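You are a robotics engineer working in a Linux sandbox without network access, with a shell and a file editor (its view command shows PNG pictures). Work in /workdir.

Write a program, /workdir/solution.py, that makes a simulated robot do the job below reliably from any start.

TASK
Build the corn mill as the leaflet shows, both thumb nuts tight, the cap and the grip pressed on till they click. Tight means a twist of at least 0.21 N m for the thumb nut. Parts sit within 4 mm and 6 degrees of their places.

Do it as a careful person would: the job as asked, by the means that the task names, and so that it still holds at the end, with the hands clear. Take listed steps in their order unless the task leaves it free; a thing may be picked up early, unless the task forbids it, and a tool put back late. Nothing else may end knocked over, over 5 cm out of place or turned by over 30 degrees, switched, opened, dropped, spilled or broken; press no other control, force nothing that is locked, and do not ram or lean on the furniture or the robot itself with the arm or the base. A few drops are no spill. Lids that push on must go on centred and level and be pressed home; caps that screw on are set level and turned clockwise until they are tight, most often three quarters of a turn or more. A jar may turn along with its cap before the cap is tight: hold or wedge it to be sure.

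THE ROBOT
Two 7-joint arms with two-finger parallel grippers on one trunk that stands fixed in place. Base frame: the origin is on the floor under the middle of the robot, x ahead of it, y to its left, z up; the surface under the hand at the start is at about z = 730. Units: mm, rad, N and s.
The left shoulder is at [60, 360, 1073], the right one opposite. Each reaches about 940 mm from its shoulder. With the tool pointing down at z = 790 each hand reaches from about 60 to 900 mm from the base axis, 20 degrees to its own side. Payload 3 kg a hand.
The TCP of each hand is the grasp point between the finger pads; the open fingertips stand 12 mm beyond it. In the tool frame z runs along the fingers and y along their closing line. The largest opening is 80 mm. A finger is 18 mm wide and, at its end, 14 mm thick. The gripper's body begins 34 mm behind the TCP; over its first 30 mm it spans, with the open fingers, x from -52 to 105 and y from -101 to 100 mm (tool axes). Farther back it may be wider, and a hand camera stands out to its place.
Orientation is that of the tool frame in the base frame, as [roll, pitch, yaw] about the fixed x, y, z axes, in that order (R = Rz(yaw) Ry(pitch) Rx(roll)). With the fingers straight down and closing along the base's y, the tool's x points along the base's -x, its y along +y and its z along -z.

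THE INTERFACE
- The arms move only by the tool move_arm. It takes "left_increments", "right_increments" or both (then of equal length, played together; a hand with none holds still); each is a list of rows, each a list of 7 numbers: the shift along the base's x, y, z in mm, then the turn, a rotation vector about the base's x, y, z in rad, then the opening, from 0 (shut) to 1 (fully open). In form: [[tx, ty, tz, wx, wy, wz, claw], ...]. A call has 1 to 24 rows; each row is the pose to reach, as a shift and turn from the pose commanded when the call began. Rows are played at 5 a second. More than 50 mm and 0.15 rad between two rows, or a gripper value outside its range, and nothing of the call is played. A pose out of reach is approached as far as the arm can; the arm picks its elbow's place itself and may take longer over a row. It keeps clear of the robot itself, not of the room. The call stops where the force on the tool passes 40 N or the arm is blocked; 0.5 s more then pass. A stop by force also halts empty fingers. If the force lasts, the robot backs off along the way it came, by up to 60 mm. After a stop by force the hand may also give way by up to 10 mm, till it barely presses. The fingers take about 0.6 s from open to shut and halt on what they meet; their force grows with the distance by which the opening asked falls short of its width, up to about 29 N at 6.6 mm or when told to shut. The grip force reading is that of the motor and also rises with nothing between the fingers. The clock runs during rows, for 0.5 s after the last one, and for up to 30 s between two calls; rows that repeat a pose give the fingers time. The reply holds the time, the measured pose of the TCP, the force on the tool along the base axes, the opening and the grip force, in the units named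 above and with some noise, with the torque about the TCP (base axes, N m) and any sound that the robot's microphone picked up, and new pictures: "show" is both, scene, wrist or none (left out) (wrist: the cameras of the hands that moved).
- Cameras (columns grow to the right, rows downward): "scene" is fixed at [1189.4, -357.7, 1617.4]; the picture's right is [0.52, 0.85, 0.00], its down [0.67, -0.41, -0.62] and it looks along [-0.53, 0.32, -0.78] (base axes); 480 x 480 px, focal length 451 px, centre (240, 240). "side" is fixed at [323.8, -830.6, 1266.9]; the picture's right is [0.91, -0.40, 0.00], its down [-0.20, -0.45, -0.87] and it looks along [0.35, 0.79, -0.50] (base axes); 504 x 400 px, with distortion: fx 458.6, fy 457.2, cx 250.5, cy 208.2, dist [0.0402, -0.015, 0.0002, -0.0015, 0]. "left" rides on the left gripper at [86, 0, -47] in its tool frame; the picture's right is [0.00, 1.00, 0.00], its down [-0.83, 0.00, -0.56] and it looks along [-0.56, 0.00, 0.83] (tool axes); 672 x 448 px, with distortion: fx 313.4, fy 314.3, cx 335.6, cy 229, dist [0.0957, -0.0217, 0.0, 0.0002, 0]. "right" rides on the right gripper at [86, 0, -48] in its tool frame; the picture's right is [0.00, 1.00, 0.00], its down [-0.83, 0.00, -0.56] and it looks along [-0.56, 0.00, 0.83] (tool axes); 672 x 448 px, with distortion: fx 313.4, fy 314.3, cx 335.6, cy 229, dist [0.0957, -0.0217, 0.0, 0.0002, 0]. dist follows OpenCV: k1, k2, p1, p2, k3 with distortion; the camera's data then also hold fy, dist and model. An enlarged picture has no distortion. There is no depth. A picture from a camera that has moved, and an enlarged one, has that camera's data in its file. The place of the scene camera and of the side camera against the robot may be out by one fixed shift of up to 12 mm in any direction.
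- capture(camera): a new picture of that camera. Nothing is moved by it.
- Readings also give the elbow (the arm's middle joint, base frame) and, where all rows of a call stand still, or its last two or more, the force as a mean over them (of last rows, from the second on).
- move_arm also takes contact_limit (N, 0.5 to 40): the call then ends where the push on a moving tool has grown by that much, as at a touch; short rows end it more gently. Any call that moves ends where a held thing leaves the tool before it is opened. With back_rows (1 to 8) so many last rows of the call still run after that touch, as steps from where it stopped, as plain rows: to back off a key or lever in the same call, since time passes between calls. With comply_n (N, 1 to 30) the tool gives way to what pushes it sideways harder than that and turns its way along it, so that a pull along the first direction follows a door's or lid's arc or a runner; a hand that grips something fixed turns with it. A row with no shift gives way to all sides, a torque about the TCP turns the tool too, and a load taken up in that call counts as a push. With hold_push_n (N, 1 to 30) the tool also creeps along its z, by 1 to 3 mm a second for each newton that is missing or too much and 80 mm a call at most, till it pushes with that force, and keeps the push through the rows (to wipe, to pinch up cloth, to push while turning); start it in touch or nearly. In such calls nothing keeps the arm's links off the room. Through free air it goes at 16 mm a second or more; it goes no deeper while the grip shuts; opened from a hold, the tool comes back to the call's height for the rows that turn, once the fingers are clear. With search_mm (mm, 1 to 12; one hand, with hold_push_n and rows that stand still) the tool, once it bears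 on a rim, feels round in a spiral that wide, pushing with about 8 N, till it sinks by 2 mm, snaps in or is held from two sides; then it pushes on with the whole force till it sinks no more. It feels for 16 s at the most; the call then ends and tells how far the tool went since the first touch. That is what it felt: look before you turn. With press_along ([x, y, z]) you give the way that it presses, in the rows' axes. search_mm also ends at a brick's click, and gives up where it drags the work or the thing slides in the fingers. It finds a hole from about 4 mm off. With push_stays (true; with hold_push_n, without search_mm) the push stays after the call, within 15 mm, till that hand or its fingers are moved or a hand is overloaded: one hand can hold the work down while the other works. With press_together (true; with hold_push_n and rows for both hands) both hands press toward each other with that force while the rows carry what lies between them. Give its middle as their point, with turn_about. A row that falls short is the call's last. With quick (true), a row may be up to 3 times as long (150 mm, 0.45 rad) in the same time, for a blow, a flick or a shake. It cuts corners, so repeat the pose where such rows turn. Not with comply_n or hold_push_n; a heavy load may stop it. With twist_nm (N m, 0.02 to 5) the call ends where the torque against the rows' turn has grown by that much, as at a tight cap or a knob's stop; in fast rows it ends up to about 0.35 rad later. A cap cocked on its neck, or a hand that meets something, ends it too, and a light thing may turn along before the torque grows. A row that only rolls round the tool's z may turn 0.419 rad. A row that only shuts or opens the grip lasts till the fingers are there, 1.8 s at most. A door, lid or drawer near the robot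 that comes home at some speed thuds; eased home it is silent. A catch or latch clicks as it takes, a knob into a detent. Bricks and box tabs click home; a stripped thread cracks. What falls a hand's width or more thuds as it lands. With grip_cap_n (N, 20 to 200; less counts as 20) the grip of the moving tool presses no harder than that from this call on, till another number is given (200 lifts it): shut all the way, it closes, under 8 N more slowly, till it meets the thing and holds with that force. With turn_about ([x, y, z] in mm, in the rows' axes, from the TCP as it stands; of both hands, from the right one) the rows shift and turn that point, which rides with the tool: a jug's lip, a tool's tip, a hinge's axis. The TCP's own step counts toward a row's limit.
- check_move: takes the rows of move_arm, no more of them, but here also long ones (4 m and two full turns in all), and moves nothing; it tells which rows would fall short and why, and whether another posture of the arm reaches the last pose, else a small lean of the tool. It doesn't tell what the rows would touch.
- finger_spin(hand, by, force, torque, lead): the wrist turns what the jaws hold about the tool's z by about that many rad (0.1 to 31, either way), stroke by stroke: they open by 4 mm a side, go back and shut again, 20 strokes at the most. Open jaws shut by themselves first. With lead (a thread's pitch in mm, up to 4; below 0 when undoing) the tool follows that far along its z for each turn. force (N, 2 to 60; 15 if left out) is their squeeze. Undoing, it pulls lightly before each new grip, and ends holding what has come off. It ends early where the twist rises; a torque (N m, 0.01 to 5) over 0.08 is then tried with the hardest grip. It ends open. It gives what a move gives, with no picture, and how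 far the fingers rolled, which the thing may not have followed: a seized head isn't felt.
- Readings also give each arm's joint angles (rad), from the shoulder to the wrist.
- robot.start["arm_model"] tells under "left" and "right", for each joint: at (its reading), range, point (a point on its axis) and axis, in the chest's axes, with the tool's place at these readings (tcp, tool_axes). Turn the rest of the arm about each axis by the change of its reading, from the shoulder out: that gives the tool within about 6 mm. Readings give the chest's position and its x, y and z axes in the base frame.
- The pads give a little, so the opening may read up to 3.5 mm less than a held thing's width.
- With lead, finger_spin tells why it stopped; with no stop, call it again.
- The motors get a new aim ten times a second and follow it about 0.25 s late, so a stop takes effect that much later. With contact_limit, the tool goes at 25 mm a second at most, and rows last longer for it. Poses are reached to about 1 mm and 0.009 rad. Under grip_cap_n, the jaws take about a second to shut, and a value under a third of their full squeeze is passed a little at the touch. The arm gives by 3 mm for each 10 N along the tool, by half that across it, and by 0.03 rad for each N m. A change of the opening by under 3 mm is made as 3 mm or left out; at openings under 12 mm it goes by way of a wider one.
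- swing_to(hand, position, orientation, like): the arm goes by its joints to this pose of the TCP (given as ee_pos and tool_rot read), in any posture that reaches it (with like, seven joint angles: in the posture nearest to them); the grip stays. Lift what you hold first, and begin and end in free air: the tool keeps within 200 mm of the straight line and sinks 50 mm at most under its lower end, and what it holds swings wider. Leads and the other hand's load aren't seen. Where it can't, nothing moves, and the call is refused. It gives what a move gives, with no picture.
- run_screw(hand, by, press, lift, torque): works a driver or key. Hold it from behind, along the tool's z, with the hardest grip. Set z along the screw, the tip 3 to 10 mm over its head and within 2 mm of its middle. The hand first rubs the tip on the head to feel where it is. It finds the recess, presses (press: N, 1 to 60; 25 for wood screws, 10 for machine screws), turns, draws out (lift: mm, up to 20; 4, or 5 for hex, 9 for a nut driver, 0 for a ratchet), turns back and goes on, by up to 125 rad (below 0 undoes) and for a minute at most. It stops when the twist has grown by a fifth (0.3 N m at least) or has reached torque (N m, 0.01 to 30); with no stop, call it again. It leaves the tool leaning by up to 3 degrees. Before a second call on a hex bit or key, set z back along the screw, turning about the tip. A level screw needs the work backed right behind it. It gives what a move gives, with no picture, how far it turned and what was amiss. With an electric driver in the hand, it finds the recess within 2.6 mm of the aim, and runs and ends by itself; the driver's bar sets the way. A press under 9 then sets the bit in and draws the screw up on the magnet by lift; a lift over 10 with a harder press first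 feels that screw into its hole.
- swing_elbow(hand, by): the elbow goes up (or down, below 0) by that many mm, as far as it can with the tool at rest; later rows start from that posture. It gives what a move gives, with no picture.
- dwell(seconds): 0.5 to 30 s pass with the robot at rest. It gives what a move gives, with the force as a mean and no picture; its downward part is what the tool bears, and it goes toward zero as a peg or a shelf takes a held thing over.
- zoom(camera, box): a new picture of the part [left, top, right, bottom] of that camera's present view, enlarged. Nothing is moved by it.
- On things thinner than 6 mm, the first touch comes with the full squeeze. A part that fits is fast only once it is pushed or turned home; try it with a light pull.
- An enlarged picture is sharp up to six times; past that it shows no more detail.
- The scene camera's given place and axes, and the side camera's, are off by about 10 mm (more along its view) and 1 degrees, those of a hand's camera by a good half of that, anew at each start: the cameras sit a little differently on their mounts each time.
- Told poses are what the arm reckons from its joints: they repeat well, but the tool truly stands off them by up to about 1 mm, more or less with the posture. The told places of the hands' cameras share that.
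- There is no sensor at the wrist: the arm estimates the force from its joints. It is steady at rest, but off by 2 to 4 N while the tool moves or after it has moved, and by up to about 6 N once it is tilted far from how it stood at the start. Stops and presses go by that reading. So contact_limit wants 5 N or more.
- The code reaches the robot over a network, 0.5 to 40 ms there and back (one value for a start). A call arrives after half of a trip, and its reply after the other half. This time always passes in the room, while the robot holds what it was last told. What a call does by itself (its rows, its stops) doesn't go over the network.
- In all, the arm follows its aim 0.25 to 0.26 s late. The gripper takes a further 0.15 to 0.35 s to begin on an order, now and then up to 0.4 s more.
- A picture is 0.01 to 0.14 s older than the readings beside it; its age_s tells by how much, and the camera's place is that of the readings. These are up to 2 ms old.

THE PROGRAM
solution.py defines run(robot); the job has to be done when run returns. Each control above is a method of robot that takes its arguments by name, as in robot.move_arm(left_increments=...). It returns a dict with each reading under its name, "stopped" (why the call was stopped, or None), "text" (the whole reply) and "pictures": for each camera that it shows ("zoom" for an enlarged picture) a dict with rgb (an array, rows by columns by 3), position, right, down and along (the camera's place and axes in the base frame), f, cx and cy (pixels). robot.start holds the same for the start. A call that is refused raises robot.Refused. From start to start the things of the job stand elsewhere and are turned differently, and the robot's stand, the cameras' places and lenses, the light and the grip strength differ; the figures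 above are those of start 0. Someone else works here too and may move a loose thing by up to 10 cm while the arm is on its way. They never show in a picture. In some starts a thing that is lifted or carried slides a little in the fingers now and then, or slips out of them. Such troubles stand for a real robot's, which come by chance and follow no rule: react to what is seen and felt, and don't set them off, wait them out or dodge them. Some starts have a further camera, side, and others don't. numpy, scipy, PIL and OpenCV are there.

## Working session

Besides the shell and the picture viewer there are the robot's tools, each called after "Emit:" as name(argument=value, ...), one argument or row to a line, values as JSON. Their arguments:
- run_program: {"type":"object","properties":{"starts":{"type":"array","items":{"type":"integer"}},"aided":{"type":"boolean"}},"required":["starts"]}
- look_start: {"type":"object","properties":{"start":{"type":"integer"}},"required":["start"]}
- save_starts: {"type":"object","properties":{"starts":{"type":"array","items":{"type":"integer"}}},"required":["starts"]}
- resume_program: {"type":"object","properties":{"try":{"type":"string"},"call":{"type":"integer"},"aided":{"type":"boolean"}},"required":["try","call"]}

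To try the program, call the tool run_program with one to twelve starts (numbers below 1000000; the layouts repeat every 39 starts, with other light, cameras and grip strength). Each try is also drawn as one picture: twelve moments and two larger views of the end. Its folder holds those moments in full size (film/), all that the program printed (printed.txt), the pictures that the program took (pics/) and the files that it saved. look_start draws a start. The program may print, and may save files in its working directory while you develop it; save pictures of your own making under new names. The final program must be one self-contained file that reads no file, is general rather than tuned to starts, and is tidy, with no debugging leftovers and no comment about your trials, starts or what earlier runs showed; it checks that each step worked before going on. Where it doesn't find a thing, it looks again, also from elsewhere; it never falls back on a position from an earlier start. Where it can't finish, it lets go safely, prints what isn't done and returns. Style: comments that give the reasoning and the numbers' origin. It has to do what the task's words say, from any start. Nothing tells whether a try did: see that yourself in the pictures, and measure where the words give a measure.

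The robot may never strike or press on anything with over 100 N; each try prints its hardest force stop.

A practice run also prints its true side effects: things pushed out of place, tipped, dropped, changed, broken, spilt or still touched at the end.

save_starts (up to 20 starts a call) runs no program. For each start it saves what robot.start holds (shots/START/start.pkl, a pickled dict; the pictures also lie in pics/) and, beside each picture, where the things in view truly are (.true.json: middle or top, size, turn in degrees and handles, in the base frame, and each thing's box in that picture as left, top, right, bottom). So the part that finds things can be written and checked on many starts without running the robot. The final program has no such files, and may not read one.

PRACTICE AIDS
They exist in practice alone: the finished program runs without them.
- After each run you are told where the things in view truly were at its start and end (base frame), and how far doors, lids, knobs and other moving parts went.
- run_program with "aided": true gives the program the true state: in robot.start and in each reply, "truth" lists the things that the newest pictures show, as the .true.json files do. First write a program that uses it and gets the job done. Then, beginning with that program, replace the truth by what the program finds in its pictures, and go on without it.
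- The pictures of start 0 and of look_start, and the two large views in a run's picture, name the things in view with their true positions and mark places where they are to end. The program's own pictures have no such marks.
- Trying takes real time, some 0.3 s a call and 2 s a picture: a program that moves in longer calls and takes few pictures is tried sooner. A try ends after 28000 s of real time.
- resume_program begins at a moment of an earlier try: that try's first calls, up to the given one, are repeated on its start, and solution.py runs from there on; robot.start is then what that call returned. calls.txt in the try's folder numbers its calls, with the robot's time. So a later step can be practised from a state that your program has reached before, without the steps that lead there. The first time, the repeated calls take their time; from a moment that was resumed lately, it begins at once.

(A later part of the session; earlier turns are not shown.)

```bash
cd /workdir && cat build.sh && wc -l src/* && cat src/a_head.py
```

```text
#!/bin/bash
# usage: build.sh [extra.py]  -> solution.py
cat src/[a-z]_*.py "$@" > solution.py && python3 -m py_compile solution.py && wc -l solution.py
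    95 src/a_head.py
   161 src/b_shapes.py
    65 src/c_parts.py
   153 src/d_view.py
   169 src/e_fit.py
   197 src/f_arm.py
   311 src/g_world.py
   234 src/h_plan.py
   726 src/i_build.py
  2111 total
import collections
import contextlib
import copy
import functools
import itertools
import re

import cv2
import numpy as np
from scipy import ndimage
from scipy.optimize import least_squares
from scipy.spatial.transform import Rotation

# ----------------------------------------------------------------------------------------------
# Poses: 4 x 4 matrices in the base frame, in mm
# ----------------------------------------------------------------------------------------------

UP = np.array([0.0, 0.0, 1.0])
DOWN = np.diag([-1.0, 1.0, -1.0])  # the tool's axes with the fingers down, camera toward the robot


def unit(v):
    v = np.asarray(v, float)
    return v / np.maximum(np.linalg.norm(v, axis=-1, keepdims=True), 1e-12)


def rot(vector):
    return cv2.Rodrigues(np.asarray(vector, float))[0]


def rotvec(R):
    return Rotation.from_matrix(R).as_rotvec()


def rot_z(angle):
    return rot(UP * angle)


def rot_between(a, b):
    """The smallest rotation that takes direction a to direction b."""
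    a, b = unit(a), unit(b)
    axis = np.cross(a, b)
    if np.linalg.norm(axis) < 1e-9 and a @ b < 0:
        axis = np.cross(a, [0.6, 0.8, 0.0]) * 1e-9
    return rot(unit(axis) * np.arctan2(np.linalg.norm(axis), a @ b))


def wrap(angle, period=2 * np.pi):
    return (angle + period / 2) % period - period / 2


def pose(p=(0, 0, 0), R=np.eye(3)):
    T = np.eye(4)
    T[:3, :3], T[:3, 3] = R, p
    return T


def inv(T):
    return pose(-T[:3, :3].T @ T[:3, 3], T[:3, :3].T)


def apply(T, points):
    return np.asarray(points, float) @ T[:3, :3].T + T[:3, 3]


def shifted(T, by):
    return pose(T[:3, 3] + by, T[:3, :3])


def turned(T, R, about):
    """A pose rotated about a point."""
    return pose(about, R) @ pose(-np.asarray(about, float)) @ T


def heading(T):
    """The direction of a pose's x axis about the vertical."""
    return np.arctan2(T[1, 0], T[0, 0])


def tilt(T):
    """The angle between a pose's z axis and the vertical, in degrees."""
    return np.degrees(np.arccos(np.clip(T[2, 2], -1, 1)))


def tool_axes(yaw, lean=(0, 0, 0)):
    """Fingers down, turned by yaw about the vertical, then leaned by a level rotation vector."""
    return rot(lean) @ rot_z(yaw) @ DOWN


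def yaw_and_lean(R):
    lean = rot_between(-UP, R[:, 2])
    level = lean.T @ R @ DOWN
    return np.arctan2(level[1, 0], level[0, 0]), rotvec(lean)
```

```bash
cd /workdir && cat src/b_shapes.py src/c_parts.py
```

```text
# ----------------------------------------------------------------------------------------------
# Shapes: what a camera should see of a part (edges, coloured surface) and what the part hides
# ----------------------------------------------------------------------------------------------

GRAZE = 0.8  # mm: a surface this close to an edge is the edge's own and does not hide it


def outside(*gaps):
    """The distance from a solid, given the distances from its faces; negative inside."""
    return np.sqrt(sum(np.maximum(gap, 0) ** 2 for gap in gaps)) + np.minimum(functools.reduce(np.maximum, gaps), 0)


class Lathe:
    """A solid of revolution. The profile lists (radius, height) anticlockwise round its section;
    a third entry marks a corner that shows no clear edge."""

    def __init__(self, colour, profile, at=(0, 0)):
        self.colour = colour
        self.at = np.array([*at, 0.0])
        self.sharp = [len(corner) == 2 and corner[0] > 0 for corner in profile]
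        self.a = np.array([corner[:2] for corner in profile], float)
        self.b = np.roll(self.a, -1, axis=0)
        t = np.linspace(0, 2 * np.pi, 24, endpoint=False)
        self.hull = np.vstack([np.c_[r * np.cos(t), r * np.sin(t), 0 * t + z] for r, z in self.a]) + self.at

    def edges(self, eye, step):
        """Points and tangents on the corner circles and on the outlines seen from eye."""
        eye = eye - self.at
        points, tangents = [], []
        for (r, z), (r1, z1), sharp in zip(self.a, self.b, self.sharp):
            if sharp:
                t = np.linspace(0, 2 * np.pi, max(16, int(2 * np.pi * r / step)), endpoint=False)
                points.append(np.c_[r * np.cos(t), r * np.sin(t), 0 * t + z])
                tangents.append(np.c_[-np.sin(t), np.cos(t), 0 * t])
            if z1 - z > 2.5 and r > 0:
                # The outline is where the sight line is tangent to this cone.
                c = (r + (r1 - r) / (z1 - z) * (eye[2] - z)) / (np.hypot(*eye[:2]) + 1e-9)
                count = max(2, int((z1 - z) / step))
                s = (np.arange(count)[:, None] + 0.5) / count
                for side in (-1, 1) if abs(c) < 0.97 else ():
                    t = np.arctan2(eye[1], eye[0]) + side * np.arccos(c)
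                    low = np.array([r * np.cos(t), r * np.sin(t), z])
                    high = np.array([r1 * np.cos(t), r1 * np.sin(t), z1])
                    points.append(low + s * (high - low))
                    tangents.append(np.tile(unit(high - low), (count, 1)))
        if not points:
            return np.zeros((0, 3)), np.zeros((0, 3))
        return np.vstack(points) + self.at, np.vstack(tangents)

    def surface(self, step):
        points = [np.zeros((0, 3))]
        for a, b in zip(self.a, self.b):
            count = int(np.linalg.norm(b - a) / step + 0.7) if a[0] + b[0] > 0 else 0
            for r, z in a + (np.arange(count)[:, None] + 0.5) / max(count, 1) * (b - a):
                t = np.linspace(0, 2 * np.pi, max(4, int(2 * np.pi * r / step)), endpoint=False)
                points.append(np.c_[r * np.cos(t), r * np.sin(t), 0 * t + z])
        return np.vstack(points) + self.at

    def hides(self, eye, points):
        """Which sight lines from the points to eye cross one of the cones or flat rings."""
        p, d = points - self.at, unit(eye - points)
        length = np.linalg.norm(eye - points, axis=1)
        dd, pd, pp = (d[:, :2] ** 2).sum(1), (p[:, :2] * d[:, :2]).sum(1), (p[:, :2] ** 2).sum(1)
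        hit = np.zeros(len(p), bool)
        with np.errstate(all="ignore"):
            for (r0, z0), (r1, z1) in zip(self.a, self.b):
                if z0 == z1:
                    t = (z0 - p[:, 2]) / d[:, 2]
                    r = np.sqrt(pp + 2 * t * pd + t * t * dd)
                    hit |= (t > GRAZE) & (t < length) & ((r - r0) * (r - r1) <= 0)
                elif r0 + r1 > 0:
                    slope = (r1 - r0) / (z1 - z0)
                    r, dr = r0 + slope * (p[:, 2] - z0), slope * d[:, 2]
                    a, b, c = dd - dr * dr, pd - r * dr, pp - r * r
                    root = np.sqrt(b * b - a * c)
                    for t in ((-b - root) / a, (-b + root) / a):
                        z = p[:, 2] + t * d[:, 2]
                        hit |= (t > GRAZE) & (t < length) & ((z - z0) * (z - z1) <= 0)
        return hit

    def distance(self, points):
        """Distance to the solid with its bores and hollows filled; negative inside."""
        p = points - self.at
        (_, low), (radius, high) = self.a.min(0), self.a.max(0)
        return outside(np.hypot(p[:, 0], p[:, 1]) - radius, np.maximum(low - p[:, 2], p[:, 2] - high))


class Box:
    def __init__(self, colour, x, y, z):
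        self.colour = colour
        self.low, self.high = np.array([x, y, z], float).T
        self.hull = self.surface(max(self.high - self.low) / 8, rim=True)

    def edges(self, eye, step):
        points, tangents = [], []
        for k in range(3):
            count = max(1, int((self.high[k] - self.low[k]) / step))
            for ends in itertools.product((0, 1), repeat=2):
                line = np.tile(np.where(np.insert(ends, k, 0), self.high, self.low), (count, 1))
                line[:, k] += (np.arange(count) + 0.5) / count * (self.high[k] - self.low[k])
                points.append(line)
                tangents.append(np.tile(np.eye(3)[k], (count, 1)))
        return np.vstack(points), np.vstack(tangents)

    def surface(self, step, rim=False):
        """Points on the faces: the middles of a grid's cells, or with rim its nodes."""
        size = self.high - self.low
        counts = np.maximum(1, np.round(size / step)).astype(int)
        ticks = [np.arange(n + 1) / n if rim else (np.arange(n) + 0.5) / n for n in counts]
        faces = [np.stack(np.meshgrid(*ticks[:k], [0, 1], *ticks[k + 1:]), -1).reshape(-1, 3) for k in range(3)]
        return self.low + np.unique(np.vstack(faces), axis=0) * size

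    def hides(self, eye, points):
        d = unit(eye - points) + 1e-12
        t0, t1 = (self.low - points) / d, (self.high - points) / d
        enter, leave = np.minimum(t0, t1).max(1), np.maximum(t0, t1).min(1)
        return (leave > np.maximum(enter, GRAZE)) & (enter < np.linalg.norm(eye - points, axis=1))

    def distance(self, points):
        return outside(*np.maximum(self.low - points, points - self.high).T)


class Shape:
    """A rigid thing made of lathes and boxes. Its origin is at its foot, z along its axis."""

    def __init__(self, *solids):
        self.solids = solids
        self.hull = np.vstack([solid.hull for solid in solids])
        self.middle = (self.hull.min(0) + self.hull.max(0)) / 2
        self.radius = np.linalg.norm(self.hull - self.middle, axis=1).max()
        self.step = np.clip(self.radius / 12, 1.5, 5.0)  # a few hundred edge points for any size
        self.round = all(isinstance(solid, Lathe) and not solid.at.any() for solid in solids)
        patches = [solid.surface(2 * self.step) for solid in solids]
        self.skin = np.vstack(patches)
        self.skin_colour = np.repeat([solid.colour for solid in solids], [len(p) for p in patches])

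    def edges(self, eye):
        step = min(self.step, max(1.5, np.linalg.norm(eye - self.middle) / 55))  # finer from close by
        points, tangents = zip(*(solid.edges(eye, step) for solid in self.solids))
        return np.vstack(points), np.vstack(tangents)

    def hides(self, eye, points):
        return np.any([solid.hides(eye, points) for solid in self.solids], axis=0)

    def distance(self, points):
        return np.min([solid.distance(points) for solid in self.solids], axis=0)


def hidden(things, eye, points):
    """Which points are hidden from eye by any of the (shape, pose) pairs."""
    mask = np.zeros(len(points), bool)
    sight = unit(points - eye)
    for shape, T in things:
        to_middle = apply(T, shape.middle) - eye
        near = ~mask & (to_middle @ to_middle - (sight @ to_middle) ** 2 < shape.radius ** 2)
        if near.any():
            back = inv(T)
            mask[near] = shape.hides(apply(back, eye), apply(back, points[near]))
    return mask


# ----------------------------------------------------------------------------------------------
# The parts and the hand, in mm. The sizes were measured in enlarged, calibrated pictures.
# ----------------------------------------------------------------------------------------------

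def bore_mouth(radius, z, at):
    """The mouth of a hole in a box: an edge to look for, with no body."""
    return Lathe("green", [(radius, z), (radius + 0.01, z, 0)], at)


def post(x):
    return [Lathe("green", [(0, 18), (10.9, 18, 0), (8, 140), (0, 140)], (x, 0)),
            Lathe("steel", [(0, 140), (4, 140), (4, 161, 0), (3, 162), (0, 162)], (x, 0))]


STUD_X, STUD_TOP, PIN_X = 108.0, 162.0, 64.0
PEG = [Lathe("green", [(0, 18), (21.9, 18), (21.9, 37, 0), (19.9, 40), (0, 40)]),
       Lathe("steel", [(0, 40), (12, 40, 0), (12, 49, 0), (9.5, 52), (0, 52)])]

SHAPES = {
    # The plate is 18 mm thick; its rounded edge shows 2 mm lower.
    "base": Shape(Box("green", (-124.8, 124.8), (-59.7, 59.7), (0, 16)), *PEG, *post(-STUD_X), *post(STUD_X)),
    "peg": Shape(*PEG), "post": Shape(*post(0)), "posts": Shape(*post(-STUD_X), *post(STUD_X)),
    "pan": Shape(Lathe("steel", [(22.6, 0), (82, 0), (82, 34), (79, 34), (79, 4), (22.6, 4)])),
    "bed": Shape(Lathe("stone", [(12.6, 0), (55, 0), (55, 22), (13, 22, 0), (6.6, 22, 0), (6.6, 12, 0), (12.6, 12, 0)]),
                 Lathe("brass", [(6.6, 22, 0), (13, 22), (13, 42), (6.6, 42)])),
    "runner": Shape(Lathe("stone", [(13.8, 0), (55, 0), (55, 22), (21.8, 22, 0), (21.8, 12, 0), (13.8, 12)]),
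                    Lathe("green", [(21.8, 22, 0), (27, 22), (27, 42), (21.8, 42)])),
    "hopper": Shape(Lathe("steel", [(29.5, 0), (31.5, 0, 0), (31.5, 17, 0), (64, 44), (64, 50), (62.4, 50),
                                    (62.4, 44.1), (29.5, 17.9)])),
    # The shaft's worm, from 40 to 80 mm, has no plain outline; two discs without edges stand for its turns.
    "shaft": Shape(Lathe("steel", [(0, 0), (4.5, 0), (6, 1.5, 0), (6, 40, 0), (0, 40)]),
                   *(Lathe("steel", [(0, z), (11.5, z, 0), (11.5, z + 2, 0), (0, z + 2)]) for z in (49, 69)),
                   Lathe("steel", [(0, 80), (6, 80, 0), (6, 139.5, 0), (4.5, 141), (0, 141)])),
    # The bridge is 10 mm thick; its rounded edge shows 0.7 mm lower.
    "bridge": Shape(Box("green", (-124, 124), (-16, 16), (0, 9.3)), bore_mouth(10.6, 10, (0, 0)),
                    bore_mouth(4.7, 10, (-STUD_X, 0)), bore_mouth(4.7, 10, (STUD_X, 0))),
    "bore": Shape(bore_mouth(10.6, 10, (0, 0))),
    "nut": Shape(Lathe("brass", [(4.3, 0), (8, 0), (8, 5), (14.5, 5), (14.5, 16), (4.3, 16)])),
    "bush": Shape(Lathe("red", [(6.5, 0), (10, 0), (10, 9), (15.5, 9), (15.5, 19), (6.5, 19)])),
    "crank": Shape(Lathe("green", [(6.3, 0), (14.5, 0), (14.5, 20), (6.3, 20)]),
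                   Box("green", (12, 73.8), (-8.7, 8.7), (2, 11.3)),
                   Lathe("steel", [(0, 12), (5, 12), (5, 38.5, 0), (3.5, 40), (0, 40)], (PIN_X, 0))),
    "cap": Shape(Lathe("black", [(6.3, 0), (12, 0), (12, 16), (10, 18), (0, 18), (0, 10), (6.3, 10, 0)])),
    "grip": Shape(Lathe("wood", [(5.3, 0), (12, 0), (12, 40, 0), (10, 42), (0, 42), (0, 29), (5.3, 29, 0)])),
}
BOARD = Shape(Box("cream", (-170, 170), (-440, 440), (-12, 0)))
TABLE_Z, BOARD_Z = 730.0, 742.0
RESTS = 8.0  # the height of the two bars on the board on which the bridge lies
COUNTER_Z = 1030.0  # the counter to the right of the table, with what stands on it
TABLE_HALF = 545.0  # from the middle of the board to the wall on the left and to the table's right edge

# The shaft's socket on the board, with the foot of the shaft as its origin.
SOCKET = Shape(Lathe("cream", [(7, 0, 0), (14, 0), (14, 26), (7, 26)]))

# One finger with its pad's face at y = 0, a little oversize: the part of a picture that it covers.
FINGER = Shape(Box("black", (-10.5, 10.5), (-1, 16), (-12, 13.5)), Box("steel", (-12, 12), (0, 34), (-40, -8)))
# For clearances: a finger at its true size; the hand's body, its camera, the box at its back, the wrist.
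FINGER_POINTS = np.vstack([Box("", (-9, 9), (0, 14), (-8, 12)).surface(6, rim=True),
                           Box("", (-10, 10), (8, 28), (-34, -14)).surface(8, rim=True)])
HAND = Shape(Box("", (-24, 24), (-102, 102), (-150, -34)), Box("", (24, 106), (-18, 18), (-100, -43)),
             Box("", (-53, -24), (-20, 20), (-85, -40)),
             Lathe("", [(0, -290), (52, -290), (47, -150), (47, -100), (30, -60), (0, -60)]))
HAND_POINTS = np.vstack([box.surface(10, rim=True) for box in HAND.solids[:3]] + [HAND.solids[3].surface(16)])
```

```bash
cd /workdir && cat src/d_view.py src/e_fit.py
```

```text
# ----------------------------------------------------------------------------------------------
# Pictures and model fitting
# ----------------------------------------------------------------------------------------------

# The hand camera's nominal pose in the tool frame (columns: the picture's right, down, along).
CAMERA = pose((85.7, 0.0, -47.5), np.array([[0, 1, 0], [-0.8268, 0, -0.5625], [-0.5625, 0, 0.8268]]).T)


# The paints as log(red / green) and log(blue / green), with the board as white, and their spreads.
PAINTS = {"green": (-0.5, -0.2, 0.3, 0.3), "brass": (0.23, -0.95, 0.25, 0.45), "red": (0.95, -0.07, 0.45, 0.4),
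          "wood": (0.23, -0.32, 0.13, 0.2), "stone": (0.0, 0.02, 0.13, 0.17), "black": (0.0, 0.05, 0.16, 0.22)}
DARK = {"stone": -0.5, "black": -0.8}  # the log of the brightness, against the board's, that these stay under


class View:
    """One picture of a hand camera with the camera's true pose."""

    def __init__(self, picture, mount, white, gap):
        axes = np.array([picture["right"], picture["down"], picture["along"]], float).T
        self.told = pose(picture["position"], Rotation.from_matrix(axes).as_matrix())
        self.rgb = np.asarray(picture["rgb"])
        self.size = np.array(self.rgb.shape[1::-1])
        self.f = np.array([picture["f"], picture.get("fy", picture["f"])])
        self.centre = np.array([picture["cx"], picture["cy"]]) - 0.5  # pixel centres are whole numbers
        self.k1, self.k2 = picture.get("dist", (0, 0))[:2]
        self.white, self.gap = white, gap
        self.set_mount(mount)

    def smooth(self):
        return cv2.GaussianBlur(self.rgb.astype(np.float32), (0, 0), 0.8)

    def tensor(self):
        """The colour gradient's strength by direction, spread over about 1.5 mm or pixels."""
        blur = np.clip(self.f[0] / 500, 1.0, 3.0)
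        log = cv2.GaussianBlur(np.log(self.smooth + 25), (0, 0), blur)
        gx, gy = (cv2.Sobel(log, -1, *order, scale=blur / 8) for order in ((1, 0), (0, 1)))
        return cv2.GaussianBlur(np.dstack([(gx * gx).sum(2), (gx * gy).sum(2), (gy * gy).sum(2)]), (0, 0), blur * 0.8)

    def free(self):
        """1 where the fingers do not cover the picture."""
        tool = self.told @ inv(CAMERA)
        return self.uncovered([(FINGER, tool @ pose(R=rot_z(turn)) @ pose((0, self.gap / 2, 0))) for turn in (0, np.pi)])

    def uncovered(self, things):
        mask = np.ones(self.rgb.shape[:2], np.uint8)
        for shape, T in things:
            for solid in shape.solids:
                points = apply(T, solid.hull)
                points = points[(points - self.eye) @ self.T[:3, 2] > 15]
                if len(points) > 2:
                    cv2.fillConvexPoly(mask, cv2.convexHull(self.project(points).astype(np.int32)), 0)
        return mask

    def paint(self, colour, pixels):
        """How well the pixels show a paint, from 0 to 1."""
        log = np.log((sample(self.smooth, pixels) + 4) / self.white)
        red, blue, red_spread, blue_spread = PAINTS[colour]
        off = ((log[..., 0] - log[..., 1] - red) / red_spread) ** 2 + ((log[..., 2] - log[..., 1] - blue) / blue_spread) ** 2
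        return np.clip(1.6 - off, 0, 1) * np.clip((DARK.get(colour, 9) - log[..., 1]) / 0.25 + 0.5, 0, 1)

    def set_mount(self, mount):
        self.mount, self.T = mount, self.told @ mount
        self.eye = self.T[:3, 3]
        self.__dict__.pop("free", None)

    def project(self, points):
        v = (points - self.eye) @ self.T[:3, :3]
        u = v[..., :2] / np.maximum(v[..., 2:], 1.0)
        r2 = np.minimum((u * u).sum(-1, keepdims=True), 2.0)
        return u * (1 + self.k1 * r2 + self.k2 * r2 * r2) * self.f + self.centre

    def local_rays(self, pixels):
        u = seen = (np.asarray(pixels, float) - self.centre) / self.f
        for _ in range(6):
            r2 = (u * u).sum(-1, keepdims=True)
            u = seen / (1 + self.k1 * r2 + self.k2 * r2 * r2)
        return unit(np.concatenate([u, np.ones_like(u[..., :1])], -1))

    def rays(self, pixels):
        return self.local_rays(pixels) @ self.T[:3, :3].T

    def at_height(self, pixels, z):
        rays = self.rays(pixels)
        return self.eye + rays * (z - self.eye[2]) / np.minimum(rays[..., 2:], -1e-3)

    def shows(self, pixels, mask=None):
        """Which pixels lie in the picture and not on the fingers."""
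        within = np.clip(pixels, 3, self.size - 4)
        column, row = np.moveaxis(within.astype(int), -1, 0)
        return (within == pixels).all(-1) & ((self.free if mask is None else mask)[row, column] > 0)

    def scale(self, point):
        """Pixels per mm at a point."""
        return self.f[0] / max((point - self.eye) @ self.T[:3, 2], 20.0)


def sample(image, pixels):
    """Bilinear samples of an image at an array of pixels of shape (rows, columns, 2)."""
    return cv2.remap(image, pixels.astype(np.float32), None, cv2.INTER_LINEAR, borderMode=cv2.BORDER_REPLICATE)


def white_of(views):
    """The colour of the board and the table, which fill the brighter part of these pictures."""
    pixels = np.vstack([view.smooth[:280:4, ::4].reshape(-1, 3) for view in views]) + 4
    return np.median(pixels[pixels[:, 1] > np.percentile(pixels[:, 1], 55)], axis=0)


def calibrate(views):
    """The camera's offset from its told pose: the one that makes the sight lines of features that
    are matched between pictures meet. Also returns the features' places."""
    sift = cv2.SIFT_create(2500, contrastThreshold=0.012, enable_precise_upscale=True)
    features = []
    for view in views:
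        keys, descriptors = sift.detectAndCompute(cv2.cvtColor(view.rgb, cv2.COLOR_RGB2GRAY), view.free)
        features.append((np.array([key.pt for key in keys]), descriptors))
    first, second, rays = [], [], []
    for i, j in itertools.combinations(range(len(views)), 2):
        (a, da), (b, db) = features[i], features[j]
        if min(len(a), len(b)) < 10 or np.linalg.norm(views[i].eye - views[j].eye) < 30:
            continue
        for best, other in cv2.BFMatcher().knnMatch(da, db, k=2):
            u, v = a[best.queryIdx], b[best.trainIdx]
            if best.distance < 0.72 * other.distance and np.linalg.norm(u - v) > 5:  # not the fingers
                first.append(i)
                second.append(j)
                rays.append([views[i].local_rays(u), views[j].local_rays(v)])
    rays, told = np.array(rays).reshape(-1, 2, 3), np.array([view.told for view in views])

    def meet(x):
        T = told @ pose(x[:3], rot(x[3:]))
        a = np.einsum("nij,nj->ni", T[first, :3, :3], rays[:, 0])
        b = np.einsum("nij,nj->ni", T[second, :3, :3], rays[:, 1])
        base, normal = T[second, :3, 3] - T[first, :3, 3], np.cross(a, b)
        depth = (np.cross(base, b) * normal).sum(1) / ((normal ** 2).sum(1) + 1e-12)
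        return (unit(normal) * base).sum(1), depth, T[first, :3, 3] + a * depth[:, None], normal

    x = np.zeros(6)
    spread = np.array([6, 6, 8, 0.01, 0.01, 0.01])  # how far the task says that a mount is out
    _, depth, _, normal = meet(x)
    good = (depth > 100) & (depth < 800) & (np.linalg.norm(normal, axis=1) > 0.08)
    if good.sum() < 30:
        return np.eye(4), np.zeros((0, 3))
    for softness in (4.0, 1.5, 0.4):
        x = least_squares(lambda x: np.r_[meet(x)[0][good], 0.3 * x / spread], x,
                          loss="cauchy", f_scale=softness, x_scale=spread).x
    miss, _, places, _ = meet(x)
    good &= abs(miss) < 1.5
    return pose(x[:3], rot(x[3:])), places[good]


# Qualities of a fit in an enlarged picture: a right one has 0.7 to 0.99, a wrong one mostly under 0.4.
SEEN, GOOD = 0.45, 0.85


def visible(view, points, things):
    keep = view.shows(view.project(points)) & ((points - view.eye) @ view.T[:3, 2] > 20)
    keep[keep] = ~hidden(things, view.eye, points[keep])
    return keep


def model_edges(view, shape, T, others):
    """The visible edge points of a shape: in its own frame, as pixels, and their normals there."""
    local, tangents = shape.edges(apply(inv(T), view.eye))
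    keep = visible(view, apply(T, local), [(shape, T), *others])
    local, tangents = local[keep], tangents[keep]
    pixels = view.project(apply(T, local))
    along = unit(view.project(apply(T, local + 0.1 * tangents)) - pixels)
    return local, pixels, along[:, ::-1] * [-1, 1]


def share_shown(view, shape, T, others):
    """The share of a shape's edges that a camera sees; the shape itself hides about half of them."""
    return len(model_edges(view, shape, T, others)[0]) / len(shape.edges(apply(inv(T), view.eye))[0])


def nearest_edges(view, pixels, normals, reach):
    """Looks across each model edge, up to reach pixels either way. Returns the offset of the
    best step in colour there and its weight, from 0 (none) to 1 (a clear step)."""
    pitch = max(0.5, reach / 14)
    span = max(1, round(1.3 / pitch))
    count = int(reach / pitch) + span + 2
    offsets = np.arange(-count, count + 1) * pitch
    across = pixels[:, None] + offsets[:, None] * normals[:, None]
    along = normals[:, None, ::-1] * [-1, 1]
    profile = sum(sample(view.smooth, across + k * along) for k in (-3, -1.5, 0, 1.5, 3)) / 5
    step = np.linalg.norm(profile[:, 2 * span:] - profile[:, :-2 * span], axis=2)
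    # Divided by the brightness, an edge is as strong in shade as in light.
    contrast = (step / (profile[:, span:-span].mean(2) + 25))[:, 1:-1]
    offsets = offsets[span + 1:-span - 1]
    peak = (step[:, 1:-1] >= step[:, :-2]) & (step[:, 1:-1] > step[:, 2:])
    weight = np.clip((contrast - 0.03) / 0.1, 0, 1) * peak
    merit = weight * np.sqrt(np.minimum(contrast, 0.4)) * np.exp(-1.2 * (offsets / reach) ** 2)
    rows, best = np.arange(len(step)), merit.argmax(1)
    before, top, after = (step[rows, best + k] for k in range(3))
    fine = np.clip(0.5 * (before - after) / np.minimum(before - 2 * top + after, -1e-6), -0.5, 0.5)
    return offsets[best] + fine * pitch, weight[rows, best]


def fit(shape, T, views, others=(), reach=3.0, spread=(5, 5, 5, 0.2, 0.2, 0.2), axes=np.eye(3), pivot=None,
        prior=None, remount=False):
    """Moves a shape from T till its edges lie on those of the pictures, looking first reach mm far
    and then ever nearer. Spread tells how far it is likely to be from the prior pose (or T), along
    and about the axes (mm, rad) through the pivot, a point of the shape. With remount, the mount
    of the camera that took the views is corrected as well."""
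    prior, mount = T if prior is None else prior, views[0].mount
    pivot = shape.middle if pivot is None else pivot
    weigh = np.kron(np.eye(2), axes) / spread
    stiffness = np.zeros((12, 12))
    stiffness[:6, :6] = weigh @ weigh.T
    stiffness[6:, 6:] = np.diag(1 / np.square([2, 2, 2, 0.003, 0.003, 0.003]))  # what calibrate leaves open
    size = 12 if remount else 6
    for reach in np.geomspace(reach, 0.4, 5).repeat(2):
        middle, back = apply(T, pivot), inv(views[0].mount) @ mount
        H = stiffness.copy()
        g = stiffness @ np.r_[apply(prior, pivot) - middle, rotvec(prior[:3, :3] @ T[:3, :3].T),
                              back[:3, 3], rotvec(back[:3, :3])]
        for view in views:
            local, pixels, normals = model_edges(view, shape, T, others)
            if len(local) < 6:
                continue
            scale, points, R = view.scale(apply(T, shape.middle)), apply(T, local), view.T[:3, :3]
            within = max(reach * scale, 2.5)
            offsets, weights = nearest_edges(view, pixels, normals, within)
            shift = np.stack([((view.project(points + e) - pixels) * normals).sum(1) * 10 for e in np.eye(3) / 10], 1)
            J = np.c_[shift, np.cross(points - middle, shift), -shift @ R, -np.cross(points - view.eye, shift) @ R]
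            # Errors of neighbouring points go together, so a picture counts as 60 points at the most.
            weights = weights / (1 + (2.5 * offsets / within) ** 2) ** 2
            weights = weights * min(1, 60 / len(local)) / (0.5 + 0.1 * scale) ** 2
            H += J.T @ (J * weights[:, None])
            g += J.T @ (weights * offsets)
        step = np.linalg.solve(H[:size, :size], g[:size])
        T = shifted(turned(T, rot(step[3:6]), middle), step[:3])
        for view in views if remount else ():
            view.set_mount(view.mount @ pose(step[6:9], rot(step[9:])))
    return T


def quality(shape, T, views, others=()):
    """From 0 to 1: the share of the expected edges that is there, times that of the expected paint."""
    edges, paints = [], {colour: [] for colour in PAINTS}
    for view in views:
        local, pixels, normals = model_edges(view, shape, T, others)
        if len(local) < 6:
            continue
        tolerance = 1.0 + 0.2 * view.scale(apply(T, shape.middle))
        offsets, weights = nearest_edges(view, pixels, normals, 2 * tolerance)
        edges.extend(np.sqrt(weights) * np.exp(-0.5 * (offsets / tolerance) ** 2))
        skin = apply(T, shape.skin)
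        seen = visible(view, skin, [(shape, T), *others])
        for colour in PAINTS:
            chosen = seen & (shape.skin_colour == colour)
            if chosen.any():
                paints[colour].extend(view.paint(colour, view.project(skin[chosen])[None])[0])
    if len(edges) < 15:
        return 0.0
    glare = 1.7 if len(views) == 1 else 1.0  # in a close look, highlights may wash out half of the paint
    return np.mean(edges) * min([1.0] + [glare * np.mean(shares) + 0.2 for shares in paints.values() if len(shares) > 8])


def best_fit(shape, starts, views, others, enough=GOOD, **options):
    """Fits a shape from one start after the other till it fits well. Returns the best pose and its quality."""
    best = (None, -1.0)
    for T in starts:
        T = fit(shape, T, views, others, **options)
        best = max(best, (T, quality(shape, T, views, others)), key=lambda pair: pair[1])
        if best[1] > enough:
            break
    return best


def close_fit(shape, starts, view, others, spread, axes=np.eye(3), pivot=None, **options):
    """Fits a shape to an enlarged picture. There an edge is easily caught by its neighbour, so a poor fit is
    begun again from poses scattered round the best one so far and round the likeliest start, the first."""
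    pivot, chance = shape.middle if pivot is None else pivot, np.random.default_rng(0)
    options.update(spread=spread, axes=axes, pivot=pivot)

    def merit(T, seen):
        off = np.r_[(apply(T, pivot) - apply(starts[0], pivot)) @ axes, rotvec(T[:3, :3] @ starts[0][:3, :3].T) @ axes]
        return seen - min(0.012 * np.linalg.norm(off / spread), 0.08)

    best = best_fit(shape, starts, [view], others, **options)
    for count, size in enumerate([0, 0.4] + [1, 0.4, 1, 1] * 4):
        if best[1] > GOOD:
            break
        prior, off = starts[0] if count % 2 else best[0], size * chance.normal(size=6) * spread
        start = shifted(turned(prior, rot(axes @ off[3:]), apply(prior, pivot)), axes @ off[:3])
        T = fit(shape, start, [view], others, prior=prior, **options)
        found = T, quality(shape, T, [view], others)
        best = found if merit(*found) > merit(*best) + 0.02 else best  # less than that is noise
    return best


def square(half, step):
    """Level shifts on a grid."""
    ticks = np.arange(-(half // step), half // step + 1) * step
    return np.array([(x, y, 0.0) for x in ticks for y in ticks])


def slide(shape, T, views, others, shifts):
    """Tries a shape at each of the shifts. Returns the pose whose edges show best, and that score."""
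    total, count = np.zeros(len(shifts)), np.zeros(len(shifts))
    for view in views:
        local, _, normals = model_edges(view, shape, T, others)
        if len(local) < 6:
            continue
        thin = len(local) // 70 + 1
        pixels = view.project(apply(T, local[::thin]) + shifts[:, None])
        xx, xy, yy = np.moveaxis(sample(view.tensor, pixels), -1, 0)
        nx, ny = normals[::thin].T
        across = np.maximum(xx * nx * nx + 2 * xy * nx * ny + yy * ny * ny, 0)
        # An edge is a change across the expected line and none along it; texture has both.
        strength = np.clip((np.sqrt(across) - np.sqrt(np.maximum(xx + yy - across, 0))) / 0.04, 0, 1)
        shown = view.shows(pixels)
        total += (strength * shown).sum(1)
        count += shown.sum(1)
    score = total / (count + 30)
    return shifted(T, shifts[score.argmax()]), score.max()
```

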